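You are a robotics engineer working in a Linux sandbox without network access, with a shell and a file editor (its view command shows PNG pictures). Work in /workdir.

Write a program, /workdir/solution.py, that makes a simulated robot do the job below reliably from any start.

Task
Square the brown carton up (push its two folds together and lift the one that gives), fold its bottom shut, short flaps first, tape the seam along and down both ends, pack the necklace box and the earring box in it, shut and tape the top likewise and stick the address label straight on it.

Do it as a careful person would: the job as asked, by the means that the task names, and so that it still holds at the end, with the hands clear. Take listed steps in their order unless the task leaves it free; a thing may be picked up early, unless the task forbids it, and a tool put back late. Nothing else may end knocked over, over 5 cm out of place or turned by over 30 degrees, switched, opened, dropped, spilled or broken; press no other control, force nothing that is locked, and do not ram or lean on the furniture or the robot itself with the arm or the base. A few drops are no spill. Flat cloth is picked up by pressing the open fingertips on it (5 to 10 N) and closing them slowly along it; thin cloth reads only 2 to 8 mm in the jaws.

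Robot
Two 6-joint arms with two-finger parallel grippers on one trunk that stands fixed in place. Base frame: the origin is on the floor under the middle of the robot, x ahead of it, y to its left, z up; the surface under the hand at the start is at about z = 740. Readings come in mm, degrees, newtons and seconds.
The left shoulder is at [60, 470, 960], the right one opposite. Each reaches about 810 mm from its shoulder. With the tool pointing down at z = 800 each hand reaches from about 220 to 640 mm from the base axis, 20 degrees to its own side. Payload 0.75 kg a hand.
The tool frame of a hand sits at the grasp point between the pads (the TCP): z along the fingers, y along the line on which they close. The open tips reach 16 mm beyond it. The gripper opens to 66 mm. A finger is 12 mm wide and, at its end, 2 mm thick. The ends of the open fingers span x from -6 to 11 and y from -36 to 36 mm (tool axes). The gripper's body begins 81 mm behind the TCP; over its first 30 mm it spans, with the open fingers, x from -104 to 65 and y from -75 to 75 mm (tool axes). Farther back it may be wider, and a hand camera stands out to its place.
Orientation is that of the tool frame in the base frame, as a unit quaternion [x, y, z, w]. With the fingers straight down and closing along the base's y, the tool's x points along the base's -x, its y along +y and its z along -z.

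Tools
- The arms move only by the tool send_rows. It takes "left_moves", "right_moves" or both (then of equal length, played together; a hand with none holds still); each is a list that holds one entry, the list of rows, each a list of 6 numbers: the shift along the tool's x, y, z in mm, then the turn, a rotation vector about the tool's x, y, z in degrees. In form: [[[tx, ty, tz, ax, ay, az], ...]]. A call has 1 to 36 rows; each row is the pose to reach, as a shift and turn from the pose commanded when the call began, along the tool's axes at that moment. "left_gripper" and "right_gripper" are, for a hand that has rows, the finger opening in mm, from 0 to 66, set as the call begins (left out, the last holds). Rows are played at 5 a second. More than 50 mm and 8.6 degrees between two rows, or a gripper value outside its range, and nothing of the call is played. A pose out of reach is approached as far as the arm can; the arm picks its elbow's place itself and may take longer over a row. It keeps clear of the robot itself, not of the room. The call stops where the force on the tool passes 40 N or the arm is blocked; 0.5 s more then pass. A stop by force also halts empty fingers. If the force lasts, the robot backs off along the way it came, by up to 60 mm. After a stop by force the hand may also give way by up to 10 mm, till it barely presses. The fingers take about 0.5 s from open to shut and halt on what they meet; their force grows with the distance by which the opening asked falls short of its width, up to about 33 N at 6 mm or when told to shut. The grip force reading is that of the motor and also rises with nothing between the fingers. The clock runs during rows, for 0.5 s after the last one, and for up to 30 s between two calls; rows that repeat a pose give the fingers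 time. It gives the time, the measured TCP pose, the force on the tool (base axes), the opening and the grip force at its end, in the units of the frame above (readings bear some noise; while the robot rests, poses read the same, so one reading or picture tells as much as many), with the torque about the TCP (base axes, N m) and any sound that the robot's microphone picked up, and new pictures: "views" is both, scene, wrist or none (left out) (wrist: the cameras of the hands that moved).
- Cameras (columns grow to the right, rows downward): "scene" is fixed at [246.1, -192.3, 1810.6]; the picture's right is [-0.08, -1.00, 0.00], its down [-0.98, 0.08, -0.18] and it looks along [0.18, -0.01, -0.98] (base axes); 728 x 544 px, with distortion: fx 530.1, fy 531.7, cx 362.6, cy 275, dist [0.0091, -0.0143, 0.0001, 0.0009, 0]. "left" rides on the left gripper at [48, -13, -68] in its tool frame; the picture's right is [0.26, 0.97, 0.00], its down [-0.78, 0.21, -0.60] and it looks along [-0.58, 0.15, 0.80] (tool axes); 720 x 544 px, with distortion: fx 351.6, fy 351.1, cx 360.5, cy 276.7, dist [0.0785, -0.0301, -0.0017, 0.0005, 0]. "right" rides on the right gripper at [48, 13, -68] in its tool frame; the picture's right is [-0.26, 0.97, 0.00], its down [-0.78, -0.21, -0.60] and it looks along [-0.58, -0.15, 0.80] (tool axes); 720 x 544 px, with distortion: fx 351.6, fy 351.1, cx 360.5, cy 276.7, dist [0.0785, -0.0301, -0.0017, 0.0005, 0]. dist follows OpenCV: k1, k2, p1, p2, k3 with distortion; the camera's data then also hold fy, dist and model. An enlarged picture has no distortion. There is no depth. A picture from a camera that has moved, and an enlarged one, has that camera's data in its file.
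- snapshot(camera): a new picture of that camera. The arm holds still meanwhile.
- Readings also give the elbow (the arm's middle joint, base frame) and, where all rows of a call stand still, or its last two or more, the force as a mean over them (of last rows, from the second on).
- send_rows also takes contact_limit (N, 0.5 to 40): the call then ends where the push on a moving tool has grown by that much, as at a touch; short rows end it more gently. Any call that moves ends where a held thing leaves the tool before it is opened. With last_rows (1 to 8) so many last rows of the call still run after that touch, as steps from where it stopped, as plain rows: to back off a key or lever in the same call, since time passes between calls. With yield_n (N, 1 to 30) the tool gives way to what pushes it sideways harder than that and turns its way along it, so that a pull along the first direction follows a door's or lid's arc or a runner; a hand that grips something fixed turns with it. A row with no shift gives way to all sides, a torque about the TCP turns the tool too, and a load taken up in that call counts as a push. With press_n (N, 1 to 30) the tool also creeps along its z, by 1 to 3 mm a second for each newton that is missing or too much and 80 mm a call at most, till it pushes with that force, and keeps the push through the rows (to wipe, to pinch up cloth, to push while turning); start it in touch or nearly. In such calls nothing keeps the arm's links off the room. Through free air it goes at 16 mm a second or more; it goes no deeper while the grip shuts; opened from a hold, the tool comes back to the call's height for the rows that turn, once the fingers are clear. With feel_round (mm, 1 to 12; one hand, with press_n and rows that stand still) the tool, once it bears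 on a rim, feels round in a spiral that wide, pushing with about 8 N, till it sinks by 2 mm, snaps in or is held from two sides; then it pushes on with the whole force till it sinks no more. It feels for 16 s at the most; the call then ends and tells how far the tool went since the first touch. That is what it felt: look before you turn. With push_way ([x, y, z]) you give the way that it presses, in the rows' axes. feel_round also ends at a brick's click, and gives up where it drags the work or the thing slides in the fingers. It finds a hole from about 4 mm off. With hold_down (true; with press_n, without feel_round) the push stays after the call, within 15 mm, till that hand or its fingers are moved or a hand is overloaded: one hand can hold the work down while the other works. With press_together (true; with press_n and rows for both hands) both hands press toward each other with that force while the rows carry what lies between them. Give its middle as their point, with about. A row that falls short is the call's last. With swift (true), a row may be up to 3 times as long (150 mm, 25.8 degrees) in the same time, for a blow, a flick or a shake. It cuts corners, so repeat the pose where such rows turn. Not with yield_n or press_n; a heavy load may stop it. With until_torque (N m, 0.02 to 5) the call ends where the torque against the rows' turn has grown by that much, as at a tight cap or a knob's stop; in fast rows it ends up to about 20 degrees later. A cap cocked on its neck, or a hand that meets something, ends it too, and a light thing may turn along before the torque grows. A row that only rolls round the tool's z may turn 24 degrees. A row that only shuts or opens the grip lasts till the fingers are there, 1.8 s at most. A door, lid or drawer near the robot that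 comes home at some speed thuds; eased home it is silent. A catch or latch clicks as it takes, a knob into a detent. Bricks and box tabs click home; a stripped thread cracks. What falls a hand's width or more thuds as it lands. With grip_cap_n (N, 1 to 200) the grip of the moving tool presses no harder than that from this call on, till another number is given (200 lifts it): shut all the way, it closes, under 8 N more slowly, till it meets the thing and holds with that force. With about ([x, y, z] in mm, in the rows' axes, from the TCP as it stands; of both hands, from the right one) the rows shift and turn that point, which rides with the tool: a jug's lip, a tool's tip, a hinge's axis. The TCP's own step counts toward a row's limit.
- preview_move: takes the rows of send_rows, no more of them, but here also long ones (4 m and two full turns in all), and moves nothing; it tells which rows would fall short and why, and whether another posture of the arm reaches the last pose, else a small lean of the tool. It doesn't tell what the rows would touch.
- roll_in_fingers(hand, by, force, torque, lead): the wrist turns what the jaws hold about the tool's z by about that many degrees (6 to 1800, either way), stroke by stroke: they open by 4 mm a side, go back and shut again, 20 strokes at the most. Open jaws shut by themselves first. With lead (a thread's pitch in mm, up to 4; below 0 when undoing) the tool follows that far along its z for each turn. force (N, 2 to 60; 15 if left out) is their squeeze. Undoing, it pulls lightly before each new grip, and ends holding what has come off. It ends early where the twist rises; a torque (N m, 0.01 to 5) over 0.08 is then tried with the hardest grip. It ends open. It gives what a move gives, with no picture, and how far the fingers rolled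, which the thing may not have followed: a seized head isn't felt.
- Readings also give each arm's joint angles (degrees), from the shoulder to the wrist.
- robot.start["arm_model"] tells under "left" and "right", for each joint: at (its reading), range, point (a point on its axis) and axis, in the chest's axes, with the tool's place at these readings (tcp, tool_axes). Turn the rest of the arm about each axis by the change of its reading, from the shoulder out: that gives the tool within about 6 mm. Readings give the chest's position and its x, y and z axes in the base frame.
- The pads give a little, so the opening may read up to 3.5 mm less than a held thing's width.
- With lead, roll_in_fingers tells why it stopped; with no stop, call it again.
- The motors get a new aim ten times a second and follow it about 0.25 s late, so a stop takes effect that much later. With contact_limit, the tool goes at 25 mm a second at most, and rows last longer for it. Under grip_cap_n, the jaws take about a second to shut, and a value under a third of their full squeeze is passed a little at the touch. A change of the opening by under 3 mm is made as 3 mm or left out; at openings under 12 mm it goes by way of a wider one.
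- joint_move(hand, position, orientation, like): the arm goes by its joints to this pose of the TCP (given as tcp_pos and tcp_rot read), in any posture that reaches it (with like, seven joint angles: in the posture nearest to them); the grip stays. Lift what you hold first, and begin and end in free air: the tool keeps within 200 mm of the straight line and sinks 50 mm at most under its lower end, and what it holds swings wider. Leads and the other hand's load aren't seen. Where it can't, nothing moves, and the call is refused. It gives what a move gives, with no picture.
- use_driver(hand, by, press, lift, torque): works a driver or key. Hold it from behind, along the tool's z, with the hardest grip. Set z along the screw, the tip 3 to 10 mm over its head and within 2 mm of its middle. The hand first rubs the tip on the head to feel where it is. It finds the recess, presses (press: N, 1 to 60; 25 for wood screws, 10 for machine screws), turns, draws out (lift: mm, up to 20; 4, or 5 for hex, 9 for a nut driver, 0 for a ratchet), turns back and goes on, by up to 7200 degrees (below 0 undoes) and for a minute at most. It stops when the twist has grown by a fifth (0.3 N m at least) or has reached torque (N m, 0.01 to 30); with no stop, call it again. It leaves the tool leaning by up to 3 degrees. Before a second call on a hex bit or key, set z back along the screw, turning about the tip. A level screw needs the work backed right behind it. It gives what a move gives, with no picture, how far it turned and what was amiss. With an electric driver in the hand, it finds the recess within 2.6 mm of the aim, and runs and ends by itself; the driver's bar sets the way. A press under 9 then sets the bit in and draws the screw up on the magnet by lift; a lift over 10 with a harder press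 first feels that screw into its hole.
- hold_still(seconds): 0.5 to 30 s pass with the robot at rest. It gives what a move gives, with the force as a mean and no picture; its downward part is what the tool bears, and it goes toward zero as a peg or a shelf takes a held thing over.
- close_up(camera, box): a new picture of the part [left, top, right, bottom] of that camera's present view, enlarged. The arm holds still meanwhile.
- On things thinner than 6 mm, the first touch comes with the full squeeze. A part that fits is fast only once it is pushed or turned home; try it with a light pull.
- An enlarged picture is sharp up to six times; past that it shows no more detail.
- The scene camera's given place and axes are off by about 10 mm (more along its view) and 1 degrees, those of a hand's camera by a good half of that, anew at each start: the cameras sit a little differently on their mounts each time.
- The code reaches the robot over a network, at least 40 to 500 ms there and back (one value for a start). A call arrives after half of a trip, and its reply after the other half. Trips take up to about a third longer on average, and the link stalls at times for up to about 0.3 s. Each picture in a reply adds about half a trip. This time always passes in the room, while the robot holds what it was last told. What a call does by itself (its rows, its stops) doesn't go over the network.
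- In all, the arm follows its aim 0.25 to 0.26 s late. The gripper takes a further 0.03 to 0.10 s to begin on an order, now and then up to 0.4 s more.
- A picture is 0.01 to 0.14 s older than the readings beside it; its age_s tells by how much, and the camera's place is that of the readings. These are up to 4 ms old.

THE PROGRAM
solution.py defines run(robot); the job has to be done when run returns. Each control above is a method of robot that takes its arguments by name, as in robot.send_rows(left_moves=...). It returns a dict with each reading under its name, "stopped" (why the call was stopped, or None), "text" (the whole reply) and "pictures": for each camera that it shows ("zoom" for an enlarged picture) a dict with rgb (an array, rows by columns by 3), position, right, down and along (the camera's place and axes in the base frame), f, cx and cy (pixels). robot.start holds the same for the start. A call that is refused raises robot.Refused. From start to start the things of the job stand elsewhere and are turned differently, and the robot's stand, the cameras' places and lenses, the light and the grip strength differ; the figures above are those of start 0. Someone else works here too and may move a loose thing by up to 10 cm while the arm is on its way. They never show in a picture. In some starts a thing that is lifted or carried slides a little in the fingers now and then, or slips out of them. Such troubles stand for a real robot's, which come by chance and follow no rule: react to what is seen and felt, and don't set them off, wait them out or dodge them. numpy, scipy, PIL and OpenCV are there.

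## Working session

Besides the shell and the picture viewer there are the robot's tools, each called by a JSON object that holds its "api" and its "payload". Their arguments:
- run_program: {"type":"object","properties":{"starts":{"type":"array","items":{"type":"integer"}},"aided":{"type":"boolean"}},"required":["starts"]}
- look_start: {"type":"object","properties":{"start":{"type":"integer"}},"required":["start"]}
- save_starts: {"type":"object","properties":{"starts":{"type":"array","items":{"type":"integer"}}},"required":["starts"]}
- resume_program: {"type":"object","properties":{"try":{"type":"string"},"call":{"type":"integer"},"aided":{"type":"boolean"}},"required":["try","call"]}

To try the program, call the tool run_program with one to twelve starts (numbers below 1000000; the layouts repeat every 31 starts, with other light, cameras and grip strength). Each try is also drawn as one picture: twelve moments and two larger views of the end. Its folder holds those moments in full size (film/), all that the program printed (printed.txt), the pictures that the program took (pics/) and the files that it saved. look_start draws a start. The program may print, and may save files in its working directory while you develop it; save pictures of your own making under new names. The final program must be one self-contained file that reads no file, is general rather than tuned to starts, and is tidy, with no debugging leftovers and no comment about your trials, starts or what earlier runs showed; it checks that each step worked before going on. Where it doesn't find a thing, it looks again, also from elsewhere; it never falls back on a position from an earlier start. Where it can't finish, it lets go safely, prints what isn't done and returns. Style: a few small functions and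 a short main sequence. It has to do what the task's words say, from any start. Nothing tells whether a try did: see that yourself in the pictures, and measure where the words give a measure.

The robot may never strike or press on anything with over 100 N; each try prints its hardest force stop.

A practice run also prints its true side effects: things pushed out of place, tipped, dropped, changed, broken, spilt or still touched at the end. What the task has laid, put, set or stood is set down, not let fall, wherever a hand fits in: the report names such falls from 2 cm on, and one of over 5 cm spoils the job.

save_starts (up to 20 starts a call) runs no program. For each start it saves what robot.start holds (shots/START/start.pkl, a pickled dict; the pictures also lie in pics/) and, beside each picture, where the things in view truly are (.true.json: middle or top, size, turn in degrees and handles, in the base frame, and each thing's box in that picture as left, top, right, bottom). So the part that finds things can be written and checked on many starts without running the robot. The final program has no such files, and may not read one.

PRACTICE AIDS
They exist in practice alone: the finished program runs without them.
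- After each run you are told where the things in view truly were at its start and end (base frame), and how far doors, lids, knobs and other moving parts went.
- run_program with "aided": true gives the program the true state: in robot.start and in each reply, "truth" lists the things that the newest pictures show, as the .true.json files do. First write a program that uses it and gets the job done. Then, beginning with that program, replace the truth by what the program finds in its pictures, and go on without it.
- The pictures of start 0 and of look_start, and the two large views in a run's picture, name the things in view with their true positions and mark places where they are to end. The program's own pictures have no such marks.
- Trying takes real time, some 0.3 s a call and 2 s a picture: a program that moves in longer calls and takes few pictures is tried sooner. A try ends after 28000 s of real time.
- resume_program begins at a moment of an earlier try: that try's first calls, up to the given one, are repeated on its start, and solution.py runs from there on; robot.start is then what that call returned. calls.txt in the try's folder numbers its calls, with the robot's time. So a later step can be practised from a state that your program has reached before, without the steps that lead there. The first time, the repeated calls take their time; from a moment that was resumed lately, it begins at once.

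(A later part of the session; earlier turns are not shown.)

{"api": "run_program", "payload": {"starts": [18,23,28,30,42,52,43,47,40,36,48,32], "aided": true}}

```text
start 18: the program ran to its end; ended at 1841 s after 820 calls; force stops 0; side effects: none; picture: runs/104_start18/film.png
truly, at the start (base frame, mm): brown carton middle [428.0, -113.0, 742.0], turned -77.0 degrees; necklace box middle [367.0, 114.0, 755.0], turned -56.0 degrees; brown carton inside top [385.0, -124.0, 818.0], turned -77.0 degrees; earring box middle [441.0, 235.0, 757.0], turned 74.0 degrees; address label middle [552.0, 115.0, 815.0], turned -76.0 degrees; brown carton left bottom flap middle [339.0, -104.0, 748.0], turned to 0.0 degrees (shut 90.0, open 0.0); brown carton front bottom flap middle [342.0, -134.0, 742.0], turned to 0.0 degrees (shut 90.0, open 0.0); brown carton left wall middle [421.0, -84.0, 748.0], turned to 2.0 degrees (shut 90.0, open 0.0); brown carton back bottom flap middle [377.0, -280.0, 751.0], turned to 0.0 degrees (shut 90.0, open 0.0); brown carton back wall middle [463.0, -259.0, 751.0], turned to 178.0 degrees (shut 90.0, open 0.0); brown carton left top flap middle [504.0, -64.0, 748.0], turned to 0.0 degrees (shut 90.0, open 0.0); brown carton front top flap middle [515.0, -93.0, 742.0], turned to 0.0 degrees (shut 90.0, open 0.0); label feeder middle [589.0, 125.0, 777.0], turned -76.0 degrees; brown carton back top flap middle [550.0, -238.0, 751.0], turned to 0.0 degrees (shut 90.0, open 0.0); duster middle [385.0, 452.0, 760.0], its own corners [[372.0, 471.0, 741.0], [334.0, 380.0, 746.0], [440.0, 391.0, 741.0], [441.0, 562.0, 741.0]], 18% lying open
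truly, at the end (base frame, mm): brown carton middle [456.0, 21.0, 792.0], turned -48.0 degrees; address label middle [424.0, -8.0, 845.0], turned -138.0 degrees
truly, parts that move: brown carton left bottom flap turns from 90 (shut) to 0 (open) degrees: 0 at the start, 0 to 161.9 on the way, 89.7 at the end; brown carton front bottom flap turns from 90 (shut) to 0 (open) degrees: 0 at the start, -2.2 to 90.5 on the way, 90 at the end; brown carton left wall turns from 90 (shut) to 0 (open) degrees: 2 at the start, 2 to 135 on the way, 87.6 at the end; brown carton back bottom flap turns from 90 (shut) to 0 (open) degrees: 0 at the start, -3.3 to 90.6 on the way, 90 at the end; brown carton back wall turns from 90 (shut) to 0 (open) degrees: 178 at the start, 45 to 178 on the way, 92.4 at the end; brown carton left top flap turns from 90 (shut) to 0 (open) degrees: 0 at the start, 0 to 144 on the way, 90 at the end; brown carton front top flap turns from 90 (shut) to 0 (open) degrees: 0 at the start, -37.6 to 90.4 on the way, 90.3 at the end; brown carton back top flap turns from 90 (shut) to 0 (open) degrees: 0 at the start, -40.2 to 90.5 on the way, 90.3 at the end
  STOP 573s call 272 stopped in row 2 (right hand): the held thing left the tool; the commanded pose is now the
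  STOP 616s call 289 stopped in row 1 (right hand): the held thing left the tool; the commanded pose is now the
ALL STEPS RAN
calls 820 robot s 1837 real s 2436 cpu 126 MB 399

start 23: the program ran to its end; ended at 1613 s after 867 calls; force stops 0; side effects: none; picture: runs/104_start23/film.png
truly, at the start (base frame, mm): brown carton middle [507.0, -187.0, 742.0], turned -67.0 degrees; necklace box middle [412.0, 1.0, 755.0], turned -97.0 degrees; brown carton inside top [466.0, -204.0, 818.0], turned -67.0 degrees; earring box middle [360.0, 125.0, 757.0], turned 144.0 degrees; address label middle [542.0, 64.0, 815.0], turned -92.0 degrees; brown carton back bottom flap middle [483.0, -359.0, 751.0], turned to 0.0 degrees (shut 90.0, open 0.0); brown carton front bottom flap middle [425.0, -221.0, 742.0], turned to 0.0 degrees (shut 90.0, open 0.0); brown carton left bottom flap middle [417.0, -192.0, 748.0], turned to 0.0 degrees (shut 90.0, open 0.0); brown carton back wall middle [565.0, -325.0, 751.0], turned to 178.0 degrees (shut 90.0, open 0.0); brown carton left wall middle [495.0, -159.0, 748.0], turned to 2.0 degrees (shut 90.0, open 0.0); brown carton back top flap middle [647.0, -291.0, 751.0], turned to 0.0 degrees (shut 90.0, open 0.0); brown carton front top flap middle [589.0, -153.0, 742.0], turned to 0.0 degrees (shut 90.0, open 0.0); brown carton left top flap middle [574.0, -126.0, 748.0], turned to 0.0 degrees (shut 90.0, open 0.0); red tape gun middle [569.0, -560.0, 769.0], turned 5.0 degrees; label feeder middle [580.0, 63.0, 777.0], turned -92.0 degrees
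truly, at the end (base frame, mm): brown carton middle [461.0, 23.0, 792.0], turned -49.0 degrees; address label middle [430.0, -3.0, 845.0], turned -139.0 degrees
truly, parts that move: brown carton back bottom flap turns from 90 (shut) to 0 (open) degrees: 0 at the start, -3.4 to 90.7 on the way, 90 at the end; brown carton front bottom flap turns from 90 (shut) to 0 (open) degrees: 0 at the start, -2.3 to 90.6 on the way, 90 at the end; brown carton left bottom flap turns from 90 (shut) to 0 (open) degrees: 0 at the start, 0 to 157.9 on the way, 89.7 at the end; brown carton back wall turns from 90 (shut) to 0 (open) degrees: 178 at the start, 45 to 178 on the way, 90.8 at the end; brown carton left wall turns from 90 (shut) to 0 (open) degrees: 2 at the start, 2 to 135 on the way, 89.2 at the end; brown carton back top flap turns from 90 (shut) to 0 (open) degrees: 0 at the start, -38.7 to 90.8 on the way, 90.6 at the end; brown carton front top flap turns from 90 (shut) to 0 (open) degrees: 0 at the start, -36.1 to 90.7 on the way, 90.5 at the end; brown carton left top flap turns from 90 (shut) to 0 (open) degrees: 0 at the start, 0 to 143.7 on the way, 93.9 at the end
  STOP 528s call 311 stopped in row 2 (right hand): the held thing left the tool; the commanded pose is now the
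  STOP 564s call 328 stopped in row 2 (right hand): the held thing left the tool; the commanded pose is now the
  STOP 1187s call 646 stopped in row 2 (right hand): the held thing left the tool; the commanded pose is now the
ALL STEPS RAN
calls 867 robot s 1611 real s 2221 cpu 123 MB 397

start 28: the program ran to its end; ended at 1673 s after 850 calls; force stops 0; side effects: none; picture: runs/104_start28/film.png
truly, at the start (base frame, mm): brown carton middle [405.0, -78.0, 742.0], turned -81.0 degrees; necklace box middle [316.0, 142.0, 755.0], turned 155.0 degrees; brown carton inside top [361.0, -85.0, 818.0], turned -81.0 degrees; earring box middle [445.0, 137.0, 757.0], turned -52.0 degrees; address label middle [586.0, 148.0, 815.0], turned -69.0 degrees; brown carton front bottom flap middle [317.0, -91.0, 742.0], turned to 0.0 degrees (shut 90.0, open 0.0); brown carton left bottom flap middle [317.0, -61.0, 748.0], turned to 0.0 degrees (shut 90.0, open 0.0); brown carton back bottom flap middle [340.0, -240.0, 751.0], turned to 0.0 degrees (shut 90.0, open 0.0); brown carton left wall middle [401.0, -48.0, 748.0], turned to 2.0 degrees (shut 90.0, open 0.0); brown carton back wall middle [428.0, -226.0, 751.0], turned to 178.0 degrees (shut 90.0, open 0.0); brown carton left top flap middle [485.0, -35.0, 748.0], turned to 0.0 degrees (shut 90.0, open 0.0); brown carton front top flap middle [493.0, -64.0, 742.0], turned to 0.0 degrees (shut 90.0, open 0.0); brown carton back top flap middle [516.0, -213.0, 751.0], turned to 0.0 degrees (shut 90.0, open 0.0); red tape gun middle [457.0, -449.0, 769.0], turned 7.0 degrees; duster middle [386.0, 452.0, 760.0], its own corners [[372.0, 471.0, 741.0], [335.0, 380.0, 746.0], [440.0, 390.0,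 741.0], [442.0, 562.0, 741.0]], 18% lying open; label feeder middle [621.0, 161.0, 777.0], turned -69.0 degrees
truly, at the end (base frame, mm): brown carton middle [464.0, -5.0, 792.0], turned -50.0 degrees; address label middle [431.0, -31.0, 845.0], turned -140.0 degrees
truly, parts that move: brown carton front bottom flap turns from 90 (shut) to 0 (open) degrees: 0 at the start, -2.3 to 90.5 on the way, 90 at the end; brown carton left bottom flap turns from 90 (shut) to 0 (open) degrees: 0 at the start, 0 to 161.1 on the way, 89.7 at the end; brown carton back bottom flap turns from 90 (shut) to 0 (open) degrees: 0 at the start, -3.4 to 90.6 on the way, 90 at the end; brown carton left wall turns from 90 (shut) to 0 (open) degrees: 2 at the start, 2 to 135 on the way, 87.9 at the end; brown carton back wall turns from 90 (shut) to 0 (open) degrees: 178 at the start, 45 to 178 on the way, 92.1 at the end; brown carton left top flap turns from 90 (shut) to 0 (open) degrees: 0 at the start, 0 to 159.6 on the way, 96.9 at the end; brown carton front top flap turns from 90 (shut) to 0 (open) degrees: 0 at the start, -40.5 to 90.5 on the way, 90.5 at the end; brown carton back top flap turns from 90 (shut) to 0 (open) degrees: 0 at the start, -37 to 90.4 on the way, 90.3 at the end
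  STOP 582s call 311 stopped in row 2 (right hand): the held thing left the tool; the commanded pose is now the
ALL STEPS RAN
calls 850 robot s 1671 real s 2278 cpu 124 MB 400

start 30: the program ran to its end; ended at 1578 s after 807 calls; force stops 0; side effects: none; picture: runs/104_start30/film.png
truly, at the start (base frame, mm): brown carton middle [423.0, -121.0, 742.0], turned -80.0 degrees; necklace box middle [436.0, 101.0, 755.0], turned 70.0 degrees; brown carton inside top [379.0, -129.0, 818.0], turned -80.0 degrees; earring box middle [419.0, 248.0, 757.0], turned 75.0 degrees; address label middle [538.0, 160.0, 815.0], turned -90.0 degrees; brown carton left bottom flap middle [334.0, -107.0, 748.0], turned to 0.0 degrees (shut 90.0, open 0.0); brown carton front bottom flap middle [336.0, -137.0, 742.0], turned to 0.0 degrees (shut 90.0, open 0.0); brown carton left wall middle [418.0, -92.0, 748.0], turned to 2.0 degrees (shut 90.0, open 0.0); brown carton back bottom flap middle [362.0, -285.0, 751.0], turned to 0.0 degrees (shut 90.0, open 0.0); brown carton back wall middle [450.0, -269.0, 751.0], turned to 178.0 degrees (shut 90.0, open 0.0); brown carton left top flap middle [501.0, -76.0, 748.0], turned to 0.0 degrees (shut 90.0, open 0.0); brown carton front top flap middle [510.0, -105.0, 742.0], turned to 0.0 degrees (shut 90.0, open 0.0); label feeder middle [576.0, 160.0, 777.0], turned -90.0 degrees; brown carton back top flap middle [537.0, -253.0, 751.0], turned to 0.0 degrees (shut 90.0, open 0.0); duster middle [386.0, 452.0, 760.0], its own corners [[372.0, 471.0, 741.0], [335.0, 380.0, 746.0], [440.0, 390.0, 741.0], [442.0, 562.0, 741.0]], 18% lying open
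truly, at the end (base frame, mm): brown carton middle [458.0, 3.0, 792.0], turned -53.0 degrees; address label middle [431.0, -20.0, 845.0], turned -143.0 degrees
truly, parts that move: brown carton left bottom flap turns from 90 (shut) to 0 (open) degrees: 0 at the start, 0 to 159.8 on the way, 89.7 at the end; brown carton front bottom flap turns from 90 (shut) to 0 (open) degrees: 0 at the start, -2.3 to 90.6 on the way, 90 at the end; brown carton left wall turns from 90 (shut) to 0 (open) degrees: 2 at the start, 2 to 135 on the way, 88.6 at the end; brown carton back bottom flap turns from 90 (shut) to 0 (open) degrees: 0 at the start, -3.8 to 90.7 on the way, 90 at the end; brown carton back wall turns from 90 (shut) to 0 (open) degrees: 178 at the start, 45 to 178 on the way, 91.4 at the end; brown carton left top flap turns from 90 (shut) to 0 (open) degrees: 0 at the start, 0 to 159.8 on the way, 97.1 at the end; brown carton front top flap turns from 90 (shut) to 0 (open) degrees: 0 at the start, -38.8 to 90.6 on the way, 90.5 at the end; brown carton back top flap turns from 90 (shut) to 0 (open) degrees: 0 at the start, -35.3 to 90.5 on the way, 90.4 at the end
  STOP 466s call 262 stopped in row 2 (right hand): the held thing left the tool; the commanded pose is now the
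  STOP 504s call 279 stopped in row 1 (right hand): the held thing left the tool; the commanded pose is now the
  STOP 1183s call 606 stopped in row 2 (right hand): the held thing left the tool; the commanded pose is now the
ALL STEPS RAN
calls 807 robot s 1575 real s 2163 cpu 120 MB 397

start 42: the program ran to its end; ended at 1569 s after 793 calls; force stops 0; side effects: none; picture: runs/104_start42/film.png
truly, at the start (base frame, mm): brown carton middle [473.0, -54.0, 742.0], turned -85.0 degrees; necklace box middle [465.0, 184.0, 755.0], turned 28.0 degrees; brown carton inside top [429.0, -58.0, 818.0], turned -85.0 degrees; earring box middle [421.0, 330.0, 757.0], turned 130.0 degrees; address label middle [647.0, 123.0, 815.0], turned -95.0 degrees; brown carton left bottom flap middle [386.0, -32.0, 748.0], turned to 0.0 degrees (shut 90.0, open 0.0); brown carton front bottom flap middle [385.0, -62.0, 742.0], turned to 0.0 degrees (shut 90.0, open 0.0); brown carton back bottom flap middle [399.0, -211.0, 751.0], turned to 0.0 degrees (shut 90.0, open 0.0); duster middle [486.0, 502.0, 760.0], its own corners [[472.0, 521.0, 741.0], [435.0, 430.0, 746.0], [540.0, 440.0, 741.0], [542.0, 612.0, 741.0]], 18% lying open; brown carton left wall middle [470.0, -24.0, 748.0], turned to 2.0 degrees (shut 90.0, open 0.0); brown carton back wall middle [487.0, -203.0, 751.0], turned to 178.0 degrees (shut 90.0, open 0.0); brown carton left top flap middle [555.0, -16.0, 748.0], turned to 0.0 degrees (shut 90.0, open 0.0); brown carton front top flap middle [562.0, -46.0, 742.0], turned to 0.0 degrees (shut 90.0, open 0.0); brown carton back top flap middle [576.0, -195.0, 751.0], turned to 0.0 degrees (shut 90.0, open 0.0); label feeder middle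 [684.0, 119.0, 777.0], turned -95.0 degrees; wax pot middle [375.0, 655.0, 765.0], turned -90.0 degrees
truly, at the end (base frame, mm): brown carton middle [485.0, 10.0, 792.0], turned -53.0 degrees; address label middle [453.0, -14.0, 845.0], turned -143.0 degrees
truly, parts that move: brown carton left bottom flap turns from 90 (shut) to 0 (open) degrees: 0 at the start, 0 to 160.7 on the way, 89.7 at the end; brown carton front bottom flap turns from 90 (shut) to 0 (open) degrees: 0 at the start, -2.3 to 90.5 on the way, 90 at the end; brown carton back bottom flap turns from 90 (shut) to 0 (open) degrees: 0 at the start, -3.2 to 90.6 on the way, 90 at the end; brown carton left wall turns from 90 (shut) to 0 (open) degrees: 2 at the start, 2 to 135 on the way, 87.7 at the end; brown carton back wall turns from 90 (shut) to 0 (open) degrees: 178 at the start, 45 to 178 on the way, 92.3 at the end; brown carton left top flap turns from 90 (shut) to 0 (open) degrees: 0 at the start, -0.1 to 162.4 on the way, 98.9 at the end; brown carton front top flap turns from 90 (shut) to 0 (open) degrees: 0 at the start, -37.5 to 90.6 on the way, 90.5 at the end; brown carton back top flap turns from 90 (shut) to 0 (open) degrees: 0 at the start, -39.4 to 90.4 on the way, 90.3 at the end
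  STOP 452s call 243 stopped in row 1 (right hand): the held thing left the tool; the commanded pose is now the
  STOP 490s call 260 stopped in row 2 (right hand): the held thing left the tool; the commanded pose is now the
  STOP 1166s call 590 stopped in row 2 (right hand): the held thing left the tool; the commanded pose is now the
ALL STEPS RAN
calls 793 robot s 1567 real s 2142 cpu 121 MB 397

start 52: the program ran to its end; ended at 1569 s after 771 calls; force stops 4, the hardest at 40 N; side effects: carton is still touched; carton back bottom is still touched; picture: runs/104_start52/film.png
truly, at the start (base frame, mm): brown carton middle [447.0, -250.0, 742.0], turned -85.0 degrees; necklace box middle [397.0, -26.0, 755.0], turned 73.0 degrees; brown carton inside top [403.0, -254.0, 818.0], turned -85.0 degrees; earring box middle [521.0, 131.0, 757.0], turned 166.0 degrees; address label middle [522.0, -11.0, 815.0], turned -103.0 degrees; brown carton back bottom flap middle [373.0, -408.0, 751.0], turned to 0.0 degrees (shut 90.0, open 0.0); brown carton front bottom flap middle [359.0, -258.0, 742.0], turned to 0.0 degrees (shut 90.0, open 0.0); brown carton left bottom flap middle [360.0, -228.0, 748.0], turned to 0.0 degrees (shut 90.0, open 0.0); brown carton back wall middle [462.0, -399.0, 751.0], turned to 178.0 degrees (shut 90.0, open 0.0); brown carton left wall middle [444.0, -220.0, 748.0], turned to 2.0 degrees (shut 90.0, open 0.0); label feeder middle [559.0, -19.0, 777.0], turned -103.0 degrees; brown carton back top flap middle [550.0, -391.0, 751.0], turned to 0.0 degrees (shut 90.0, open 0.0); brown carton left top flap middle [529.0, -212.0, 748.0], turned to 0.0 degrees (shut 90.0, open 0.0); brown carton front top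 flap middle [536.0, -242.0, 742.0], turned to 0.0 degrees (shut 90.0, open 0.0); duster middle [436.0, 352.0, 760.0], its own corners [[422.0, 371.0, 741.0], [385.0, 280.0, 746.0], [490.0, 290.0, 741.0], [492.0, 462.0, 741.0]], 18% lying open; red tape gun middle [542.0, -562.0, 769.0], turned 2.0 degrees
truly, at the end (base frame, mm): brown carton middle [369.0, -113.0, 905.0], turned -60.0 degrees; necklace box middle [391.0, 153.0, 755.0], turned 45.0 degrees; brown carton inside top [445.0, -69.0, 922.0], turned -60.0 degrees; earring box middle [521.0, 131.0, 757.0], turned 166.0 degrees; address label middle [524.0, -10.0, 814.0], turned -103.0 degrees; brown carton front bottom flap middle [395.0, -98.0, 988.0], turned to 1.5 degrees (shut 90.0, open 0.0); brown carton back bottom flap middle [481.0, -49.0, 921.0], turned to 79.4 degrees (shut 90.0, open 0.0); brown carton left bottom flap middle [409.0, -10.0, 919.0], turned to 97.3 degrees (shut 90.0, open 0.0); brown carton right bottom flap middle [479.0, -129.0, 918.0], turned to 99.0 degrees (shut 90.0, open 0.0); brown carton back wall middle [495.0, -40.0, 855.0], turned to 90.6 degrees (shut 90.0, open 0.0); brown carton left wall middle [379.0, 16.0, 880.0], turned to 89.4 degrees (shut 90.0, open 0.0); brown carton right wall middle [487.0, -169.0, 880.0], turned to 89.4 degrees (shut 90.0, open 0.0); brown carton front top flap middle [343.0, -128.0, 821.0], turned to -2.3 degrees (shut 90.0, open 0.0); brown carton back top flap middle [465.0, -58.0, 774.0], turned to 10.7 degrees (shut 90.0, open 0.0); brown carton left top flap middle [355.0, 1.0, 799.0], turned to 1.4 degrees (shut 90.0, open 0.0); label feeder middle [560.0, -18.0, 777.0], turned -103.0 degrees
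truly, parts that move: brown carton back bottom flap turns from 90 (shut) to 0 (open) degrees: 0 at the start, -3.9 to 92.6 on the way, 79.4 at the end; brown carton front bottom flap turns from 90 (shut) to 0 (open) degrees: 0 at the start, -3.5 to 7.5 on the way, 1.5 at the end; brown carton left bottom flap turns from 90 (shut) to 0 (open) degrees: 0 at the start, 0 to 160 on the way, 97.3 at the end; brown carton back wall turns from 90 (shut) to 0 (open) degrees: 178 at the start, 45 to 178 on the way, 90.6 at the end; brown carton left wall turns from 90 (shut) to 0 (open) degrees: 2 at the start, 2 to 135 on the way, 89.4 at the end; brown carton back top flap turns from 90 (shut) to 0 (open) degrees: 0 at the start, 0 to 18.8 on the way, 10.7 at the end; brown carton left top flap turns from 90 (shut) to 0 (open) degrees: 0 at the start, 0 to 3 on the way, 1.4 at the end; brown carton front top flap turns from 90 (shut) to 0 (open) degrees: 0 at the start, -14.9 to 1.7 on the way, -2.3 at the end
  call 186 ['<genexpr>', 'opens', 'follow', 'follow']
Trying again: the left hand does not reach [ 378. -170.  751.].
  SHORT 665s call 340 ["right hand out of reach, approached as far as the arm can: row 4 (row 4: the arm can't take that pose from this posture; short by 24.0 mm and 4.0 degr"]
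  STOP 680s call 346 stopped in row 15 (right hand): the force on the tool passed its limit at 40 N (the readin
  call 348 ['push_flaps', 'follow', 'follow', 'play']
Trying again: stopped in row 15 (right hand): the force on the tool passed its limit at 40 N (the readings are from after the stop).
  STOP 758s call 397 stopped in row 2 (right hand): the held thing left the tool; the commanded pose is now the
  STOP 798s call 414 stopped in row 2 (right hand): the held thing left the tool; the commanded pose is now the
  STOP 847s call 432 stopped in row 18 (right hand): the force on the tool passed its limit at 40 N (the readin
  call 434 ['push_flaps', 'follow', 'follow', 'play']
Trying again: stopped in row 18 (right hand): the force on the tool passed its limit at 40 N (the readings are from after the stop).
  STOP 923s call 485 stopped in row 2 (right hand): the held thing left the tool; the commanded pose is now the
  STOP 962s call 502 stopped in row 2 (right hand): the held thing left the tool; the commanded pose is now the
  call 605 ['shut_and_tape', 'tape_far_half']
Trying again: the tape does not hold the flaps.
  STOP 1398s call 686 stopped in row 18 (right hand): the force on the tool passed its limit at 40 N (the readin
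  call 688 ['push_flaps', 'follow', 'follow', 'play']
Trying again: stopped in row 18 (right hand): the force on the tool passed its limit at 40 N (the readings are from after the stop).
  STOP 1564s call 765 stopped in row 18 (right hand): the force on the tool passed its limit at 40 N (the readin
  call 767 ['push_flaps', 'follow', 'follow', 'play']
FAILED 3 fold and tape the bottom Trouble('stopped in row 18 (right hand): the force on the tool passed its limit at 40 N (the readings are from after the stop)')
calls 771 robot s 1568 real s 2015 cpu 141 MB 399

start 43: the program ran to its end; ended at 1829 s after 827 calls; force stops 0; side effects: none; picture: runs/104_start43/film.png
truly, at the start (base frame, mm): brown carton middle [502.0, -131.0, 742.0], turned -117.0 degrees; necklace box middle [397.0, 148.0, 755.0], turned 123.0 degrees; brown carton inside top [462.0, -111.0, 818.0], turned -117.0 degrees; earring box middle [541.0, 213.0, 757.0], turned -92.0 degrees; address label middle [605.0, 92.0, 815.0], turned -96.0 degrees; brown carton back bottom flap middle [356.0, -225.0, 751.0], turned to 0.0 degrees (shut 90.0, open 0.0); brown carton back wall middle [435.0, -265.0, 751.0], turned to 178.0 degrees (shut 90.0, open 0.0); brown carton front bottom flap middle [423.0, -91.0, 742.0], turned to 0.0 degrees (shut 90.0, open 0.0); brown carton left bottom flap middle [440.0, -66.0, 748.0], turned to 0.0 degrees (shut 90.0, open 0.0); brown carton left wall middle [516.0, -104.0, 748.0], turned to 2.0 degrees (shut 90.0, open 0.0); brown carton back top flap middle [514.0, -305.0, 751.0], turned to 0.0 degrees (shut 90.0, open 0.0); brown carton front top flap middle [582.0, -171.0, 742.0], turned to 0.0 degrees (shut 90.0, open 0.0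); brown carton left top flap middle [592.0, -143.0, 748.0], turned to 0.0 degrees (shut 90.0, open 0.0); label feeder middle [643.0, 88.0, 777.0], turned -96.0 degrees; duster middle [436.0, 452.0, 760.0], its own corners [[422.0, 471.0, 741.0], [385.0, 380.0, 746.0], [490.0, 390.0, 741.0], [492.0, 562.0, 741.0]], 18% lying open
truly, at the end (base frame, mm): brown carton middle [451.0, 11.0, 792.0], turned -49.0 degrees; address label middle [419.0, -12.0, 845.0], turned -139.0 degrees
truly, parts that move: brown carton back bottom flap turns from 90 (shut) to 0 (open) degrees: 0 at the start, -3.3 to 90.5 on the way, 90 at the end; brown carton back wall turns from 90 (shut) to 0 (open) degrees: 178 at the start, 45 to 178 on the way, 91.3 at the end; brown carton front bottom flap turns from 90 (shut) to 0 (open) degrees: 0 at the start, -2.2 to 90.5 on the way, 90 at the end; brown carton left bottom flap turns from 90 (shut) to 0 (open) degrees: 0 at the start, 0 to 156.3 on the way, 89.7 at the end; brown carton left wall turns from 90 (shut) to 0 (open) degrees: 2 at the start, 2 to 135 on the way, 88.7 at the end; brown carton back top flap turns from 90 (shut) to 0 (open) degrees: 0 at the start, -37.1 to 90.4 on the way, 90.2 at the end; brown carton front top flap turns from 90 (shut) to 0 (open) degrees: 0 at the start, -36.3 to 90.4 on the way, 90.3 at the end; brown carton left top flap turns from 90 (shut) to 0 (open) degrees: 0 at the start, 0 to 143.7 on the way, 90 at the end
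  STOP 572s call 276 stopped in row 2 (right hand): the held thing left the tool; the commanded pose is now the
  STOP 614s call 293 stopped in row 2 (right hand): the held thing left the tool; the commanded pose is now the
  STOP 1328s call 603 stopped in row 2 (right hand): the held thing left the tool; the commanded pose is now the
ALL STEPS RAN
calls 827 robot s 1824 real s 2410 cpu 123 MB 397

start 47: the program ran to its end; ended at 1898 s after 849 calls; force stops 1, the hardest at 40 N; side effects: none; picture: runs/104_start47/film.png
truly, at the start (base frame, mm): brown carton middle [406.0, -79.0, 742.0], turned -67.0 degrees; necklace box middle [359.0, 101.0, 755.0], turned 90.0 degrees; brown carton inside top [365.0, -96.0, 818.0], turned -67.0 degrees; earring box middle [500.0, 202.0, 757.0], turned -149.0 degrees; address label middle [607.0, 109.0, 815.0], turned -55.0 degrees; brown carton left bottom flap middle [316.0, -85.0, 748.0], turned to 0.0 degrees (shut 90.0, open 0.0); brown carton front bottom flap middle [324.0, -114.0, 742.0], turned to 0.0 degrees (shut 90.0, open 0.0); brown carton left wall middle [394.0, -51.0, 748.0], turned to 2.0 degrees (shut 90.0, open 0.0); brown carton left top flap middle [472.0, -17.0, 748.0], turned to 0.0 degrees (shut 90.0, open 0.0); label feeder middle [638.0, 131.0, 777.0], turned -55.0 degrees; brown carton back bottom flap middle [383.0, -251.0, 751.0], turned to 0.0 degrees (shut 90.0, open 0.0); brown carton front top flap middle [487.0, -43.0, 742.0], turned to 0.0 degrees (shut 90.0, open 0.0); brown carton back wall middle [465.0, -216.0, 751.0], turned to 178.0 degrees (shut 90.0, open 0.0); duster middle [436.0, 502.0, 760.0], its own corners [[422.0, 521.0, 741.0], [385.0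, 430.0, 746.0], [490.0, 440.0, 741.0], [492.0, 612.0, 741.0]], 18% lying open; brown carton back top flap middle [546.0, -181.0, 751.0], turned to 0.0 degrees (shut 90.0, open 0.0)
truly, at the end (base frame, mm): brown carton middle [454.0, 0.0, 792.0], turned -53.0 degrees; address label middle [425.0, -23.0, 845.0], turned -143.0 degrees
truly, parts that move: brown carton left bottom flap turns from 90 (shut) to 0 (open) degrees: 0 at the start, 0 to 160.2 on the way, 89.7 at the end; brown carton front bottom flap turns from 90 (shut) to 0 (open) degrees: 0 at the start, -2.3 to 90.6 on the way, 90.1 at the end; brown carton left wall turns from 90 (shut) to 0 (open) degrees: 2 at the start, 2 to 135 on the way, 87.9 at the end; brown carton left top flap turns from 90 (shut) to 0 (open) degrees: 0 at the start, -0.2 to 158.9 on the way, 96.3 at the end; brown carton back bottom flap turns from 90 (shut) to 0 (open) degrees: 0 at the start, -3.9 to 90.6 on the way, 90 at the end; brown carton front top flap turns from 90 (shut) to 0 (open) degrees: 0 at the start, -38.7 to 90.5 on the way, 90.4 at the end; brown carton back wall turns from 90 (shut) to 0 (open) degrees: 178 at the start, 45 to 178 on the way, 92.1 at the end; brown carton back top flap turns from 90 (shut) to 0 (open) degrees: 0 at the start, -37.4 to 90.4 on the way, 90.3 at the end
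  STOP 1708s call 749 stopped in row 3 (left hand): the force on the tool passed its limit at 40 N (the readings
  call 751 ['engage', 'travel', 'swing', 'play']
Trying again: stopped in row 3 (left hand): the force on the tool passed its limit at 40 N (the readings are from after the stop).
  SHORT 1792s call 789 ["left hand out of reach, approached as far as the arm can: row 23 (row 23: the arm can't take that pose from this posture; short by 5.0 mm and 2.0 degr"]
ALL STEPS RAN
calls 849 robot s 1894 real s 2504 cpu 135 MB 397

start 40: the program ran to its end; ended at 1769 s after 842 calls; force stops 0; side effects: none; picture: runs/104_start40/film.png
truly, at the start (base frame, mm): brown carton middle [569.0, -182.0, 742.0], turned -143.0 degrees; necklace box middle [382.0, 223.0, 755.0], turned 133.0 degrees; brown carton inside top [542.0, -147.0, 818.0], turned -143.0 degrees; earring box middle [421.0, 62.0, 757.0], turned -75.0 degrees; address label middle [602.0, 90.0, 815.0], turned -97.0 degrees; brown carton back bottom flap middle [395.0, -200.0, 751.0], turned to 0.0 degrees (shut 90.0, open 0.0); brown carton right bottom flap middle [374.0, -221.0, 744.0], turned to -0.0 degrees (shut 90.0, open 0.0); brown carton back wall middle [448.0, -272.0, 751.0], turned to 178.0 degrees (shut 90.0, open 0.0); brown carton back top flap middle [501.0, -343.0, 751.0], turned to 0.0 degrees (shut 90.0, open 0.0); brown carton front bottom flap middle [516.0, -111.0, 742.0], turned to 0.0 degrees (shut 90.0, open 0.0); brown carton left bottom flap middle [542.0, -96.0, 748.0], turned to 0.0 degrees (shut 90.0, open 0.0); brown carton left wall middle [593.0, -165.0, 748.0], turned to 2.0 degrees (shut 90.0, open 0.0); brown carton front top flap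 middle [622.0, -254.0, 742.0], turned to 0.0 degrees (shut 90.0, open 0.0); brown carton left top flap middle [643.0, -233.0, 748.0], turned to 0.0 degrees (shut 90.0, open 0.0); label feeder middle [640.0, 85.0, 777.0], turned -97.0 degrees; duster middle [436.0, 402.0, 760.0], its own corners [[422.0, 421.0, 741.0], [385.0, 330.0, 746.0], [490.0, 340.0, 741.0], [492.0, 512.0, 741.0]], 18% lying open
truly, at the end (base frame, mm): brown carton middle [489.0, 2.0, 792.0], turned -55.0 degrees; address label middle [456.0, -20.0, 845.0], turned -144.0 degrees
truly, parts that move: brown carton back bottom flap turns from 90 (shut) to 0 (open) degrees: 0 at the start, -4.1 to 90.5 on the way, 90 at the end; brown carton right bottom flap turns from 90 (shut) to 0 (open) degrees: -0 at the start, -0 to 159.1 on the way, 89.7 at the end; brown carton back wall turns from 90 (shut) to 0 (open) degrees: 178 at the start, 45 to 178 on the way, 91.9 at the end; brown carton back top flap turns from 90 (shut) to 0 (open) degrees: 0 at the start, -39.9 to 90.4 on the way, 90.3 at the end; brown carton front bottom flap turns from 90 (shut) to 0 (open) degrees: 0 at the start, -2.4 to 90.4 on the way, 90 at the end; brown carton left bottom flap turns from 90 (shut) to 0 (open) degrees: 0 at the start, 0 to 159.2 on the way, 89.7 at the end; brown carton left wall turns from 90 (shut) to 0 (open) degrees: 2 at the start, 2 to 135 on the way, 88.1 at the end; brown carton front top flap turns from 90 (shut) to 0 (open) degrees: 0 at the start, -35.7 to 90.5 on the way, 90.4 at the end
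  STOP 612s call 306 stopped in row 1 (right hand): the held thing left the tool; the commanded pose is now the
ALL STEPS RAN
calls 842 robot s 1766 real s 2412 cpu 128 MB 397

start 36: the program ran to its end; ended at 1611 s after 830 calls; force stops 0; side effects: none; picture: runs/104_start36/film.png
truly, at the start (base frame, mm): brown carton middle [398.0, -178.0, 742.0], turned -6.0 degrees; necklace box middle [366.0, 75.0, 755.0], turned -66.0 degrees; brown carton inside top [394.0, -222.0, 818.0], turned -6.0 degrees; earring box middle [459.0, 254.0, 757.0], turned 141.0 degrees; address label middle [482.0, 121.0, 815.0], turned -94.0 degrees; brown carton back bottom flap middle [538.0, -282.0, 751.0], turned to 0.0 degrees (shut 90.0, open 0.0); brown carton front bottom flap middle [389.0, -266.0, 742.0], turned to 0.0 degrees (shut 90.0, open 0.0); brown carton left bottom flap middle [360.0, -259.0, 748.0], turned to 0.0 degrees (shut 90.0, open 0.0); brown carton back wall middle [547.0, -193.0, 751.0], turned to 178.0 degrees (shut 90.0, open 0.0); brown carton left wall middle [368.0, -175.0, 748.0], turned to 2.0 degrees (shut 90.0, open 0.0); red tape gun middle [543.0, -518.0, 769.0], turned 5.0 degrees; brown carton left top flap middle [377.0, -90.0, 748.0], turned to 0.0 degrees (shut 90.0, open 0.0); brown carton back top flap middle [557.0, -105.0, 751.0], turned to 0.0 degrees (shut 90.0, open 0.0); brown carton front top flap middle [408.0, -89.0, 742.0], turned to 0.0 degrees (shut 90.0, open 0.0); label feeder middle [520.0, 118.0, 777.0], turned -94.0 degrees; carton leaflet middle [784.0, -94.0, 873.0], turned -93.0 degrees
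truly, at the end (base frame, mm): brown carton middle [447.0, -19.0, 792.0], turned -56.0 degrees; address label middle [415.0, -41.0, 845.0], turned -147.0 degrees
truly, parts that move: brown carton back bottom flap turns from 90 (shut) to 0 (open) degrees: 0 at the start, -4.1 to 90.6 on the way, 90 at the end; brown carton front bottom flap turns from 90 (shut) to 0 (open) degrees: 0 at the start, -2.2 to 90.5 on the way, 90 at the end; brown carton left bottom flap turns from 90 (shut) to 0 (open) degrees: 0 at the start, 0 to 160.5 on the way, 89.7 at the end; brown carton back wall turns from 90 (shut) to 0 (open) degrees: 178 at the start, 45 to 178 on the way, 92.4 at the end; brown carton left wall turns from 90 (shut) to 0 (open) degrees: 2 at the start, 2 to 135 on the way, 87.6 at the end; brown carton left top flap turns from 90 (shut) to 0 (open) degrees: 0 at the start, 0 to 161 on the way, 97.9 at the end; brown carton back top flap turns from 90 (shut) to 0 (open) degrees: 0 at the start, -37.6 to 90.4 on the way, 90.2 at the end; brown carton front top flap turns from 90 (shut) to 0 (open) degrees: 0 at the start, -39.7 to 90.5 on the way, 90.4 at the end
  STOP 1225s call 625 stopped in row 2 (right hand): the held thing left the tool; the commanded pose is now the
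ALL STEPS RAN
calls 830 robot s 1609 real s 2233 cpu 125 MB 400

start 48: the program ran to its end; ended at 1729 s after 823 calls; force stops 0; side effects: none; picture: runs/104_start48/film.png
truly, at the start (base frame, mm): brown carton middle [387.0, -117.0, 742.0], turned -78.0 degrees; necklace box middle [365.0, 91.0, 755.0], turned -97.0 degrees; brown carton inside top [343.0, -126.0, 818.0], turned -78.0 degrees; earring box middle [361.0, 182.0, 757.0], turned 154.0 degrees; address label middle [528.0, 178.0, 815.0], turned -67.0 degrees; brown carton left bottom flap middle [297.0, -105.0, 748.0], turned to 0.0 degrees (shut 90.0, open 0.0); brown carton front bottom flap middle [300.0, -135.0, 742.0], turned to 0.0 degrees (shut 90.0, open 0.0); brown carton left wall middle [380.0, -87.0, 748.0], turned to 2.0 degrees (shut 90.0, open 0.0); brown carton back bottom flap middle [331.0, -282.0, 751.0], turned to 0.0 degrees (shut 90.0, open 0.0); brown carton back wall middle [418.0, -263.0, 751.0], turned to 178.0 degrees (shut 90.0, open 0.0); brown carton left top flap middle [463.0, -69.0, 748.0], turned to 0.0 degrees (shut 90.0, open 0.0); brown carton front top flap middle [474.0, -98.0, 742.0], turned to 0.0 degrees (shut 90.0, open 0.0); brown carton back top flap middle [505.0, -245.0, 751.0], turned to 0.0 degrees (shut 90.0, open 0.0); label feeder middle [563.0, 192.0, 777.0], turned -67.0 degrees; red tape gun middle [483.0, -457.0, 769.0], turned 9.0 degrees
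truly, at the end (base frame, mm): brown carton middle [469.0, -6.0, 792.0], turned -50.0 degrees; address label middle [444.0, -33.0, 845.0], turned -139.0 degrees
truly, parts that move: brown carton left bottom flap turns from 90 (shut) to 0 (open) degrees: 0 at the start, 0 to 159.3 on the way, 89.7 at the end; brown carton front bottom flap turns from 90 (shut) to 0 (open) degrees: 0 at the start, -2.3 to 90.6 on the way, 90 at the end; brown carton left wall turns from 90 (shut) to 0 (open) degrees: 2 at the start, 2 to 135 on the way, 88 at the end; brown carton back bottom flap turns from 90 (shut) to 0 (open) degrees: 0 at the start, -4.3 to 90.6 on the way, 90 at the end; brown carton back wall turns from 90 (shut) to 0 (open) degrees: 178 at the start, 45 to 178 on the way, 92 at the end; brown carton left top flap turns from 90 (shut) to 0 (open) degrees: 0 at the start, 0 to 160.8 on the way, 97.6 at the end; brown carton front top flap turns from 90 (shut) to 0 (open) degrees: 0 at the start, -39 to 90.5 on the way, 90.4 at the end; brown carton back top flap turns from 90 (shut) to 0 (open) degrees: 0 at the start, -39.2 to 90.4 on the way, 90.2 at the end
  STOP 533s call 273 stopped in row 1 (right hand): the held thing left the tool; the commanded pose is now the
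ALL STEPS RAN
calls 823 robot s 1726 real s 2312 cpu 123 MB 401

start 32: the program ran to its end; ended at 1625 s after 841 calls; force stops 0; side effects: none; picture: runs/104_start32/film.png
truly, at the start (base frame, mm): brown carton middle [491.0, -74.0, 742.0], turned -79.0 degrees; necklace box middle [311.0, 116.0, 755.0], turned -21.0 degrees; brown carton inside top [447.0, -82.0, 818.0], turned -79.0 degrees; earring box middle [447.0, 111.0, 757.0], turned 6.0 degrees; address label middle [578.0, 132.0, 815.0], turned -65.0 degrees; brown carton left bottom flap middle [402.0, -61.0, 748.0], turned to 0.0 degrees (shut 90.0, open 0.0); brown carton front bottom flap middle [404.0, -91.0, 742.0], turned to 0.0 degrees (shut 90.0, open 0.0); brown carton left wall middle [485.0, -44.0, 748.0], turned to 2.0 degrees (shut 90.0, open 0.0); brown carton back bottom flap middle [433.0, -238.0, 751.0], turned to 0.0 degrees (shut 90.0, open 0.0); brown carton back wall middle [520.0, -221.0, 751.0], turned to 178.0 degrees (shut 90.0, open 0.0); brown carton left top flap middle [568.0, -28.0, 748.0], turned to 0.0 degrees (shut 90.0, open 0.0); brown carton front top flap middle [578.0, -56.0, 742.0], turned to 0.0 degrees (shut 90.0, open 0.0); brown carton back top flap middle [607.0, -203.0, 751.0], turned to 0.0 degrees (shut 90.0, open 0.0); red tape gun middle [435.0, -432.0, 769.0], turned 17.0 degrees
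truly, at the end (base frame, mm): brown carton middle [449.0, -12.0, 792.0], turned -52.0 degrees; address label middle [415.0, -39.0, 845.0], turned -141.0 degrees
truly, parts that move: brown carton left bottom flap turns from 90 (shut) to 0 (open) degrees: 0 at the start, 0 to 160.2 on the way, 89.7 at the end; brown carton front bottom flap turns from 90 (shut) to 0 (open) degrees: 0 at the start, -2.4 to 90.7 on the way, 90 at the end; brown carton left wall turns from 90 (shut) to 0 (open) degrees: 2 at the start, 2 to 135 on the way, 88.9 at the end; brown carton back bottom flap turns from 90 (shut) to 0 (open) degrees: 0 at the start, -4.2 to 90.8 on the way, 90 at the end; brown carton back wall turns from 90 (shut) to 0 (open) degrees: 178 at the start, 45 to 178 on the way, 91.1 at the end; brown carton left top flap turns from 90 (shut) to 0 (open) degrees: 0 at the start, 0 to 159.5 on the way, 96.9 at the end; brown carton front top flap turns from 90 (shut) to 0 (open) degrees: 0 at the start, -38 to 90.7 on the way, 90.6 at the end; brown carton back top flap turns from 90 (shut) to 0 (open) degrees: 0 at the start, -35.6 to 90.6 on the way, 90.4 at the end
  STOP 520s call 297 stopped in row 2 (right hand): the held thing left the tool; the commanded pose is now the
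  STOP 557s call 314 stopped in row 2 (right hand): the held thing left the tool; the commanded pose is now the
  SHORT 929s call 480 ["right hand out of reach, approached as far as the arm can: row 22 (row 22: the arm can't take that pose from this posture; short by 9.0 mm and 3.0 deg"]
ALL STEPS RAN
calls 841 robot s 1623 real s 2211 cpu 125 MB 397
```

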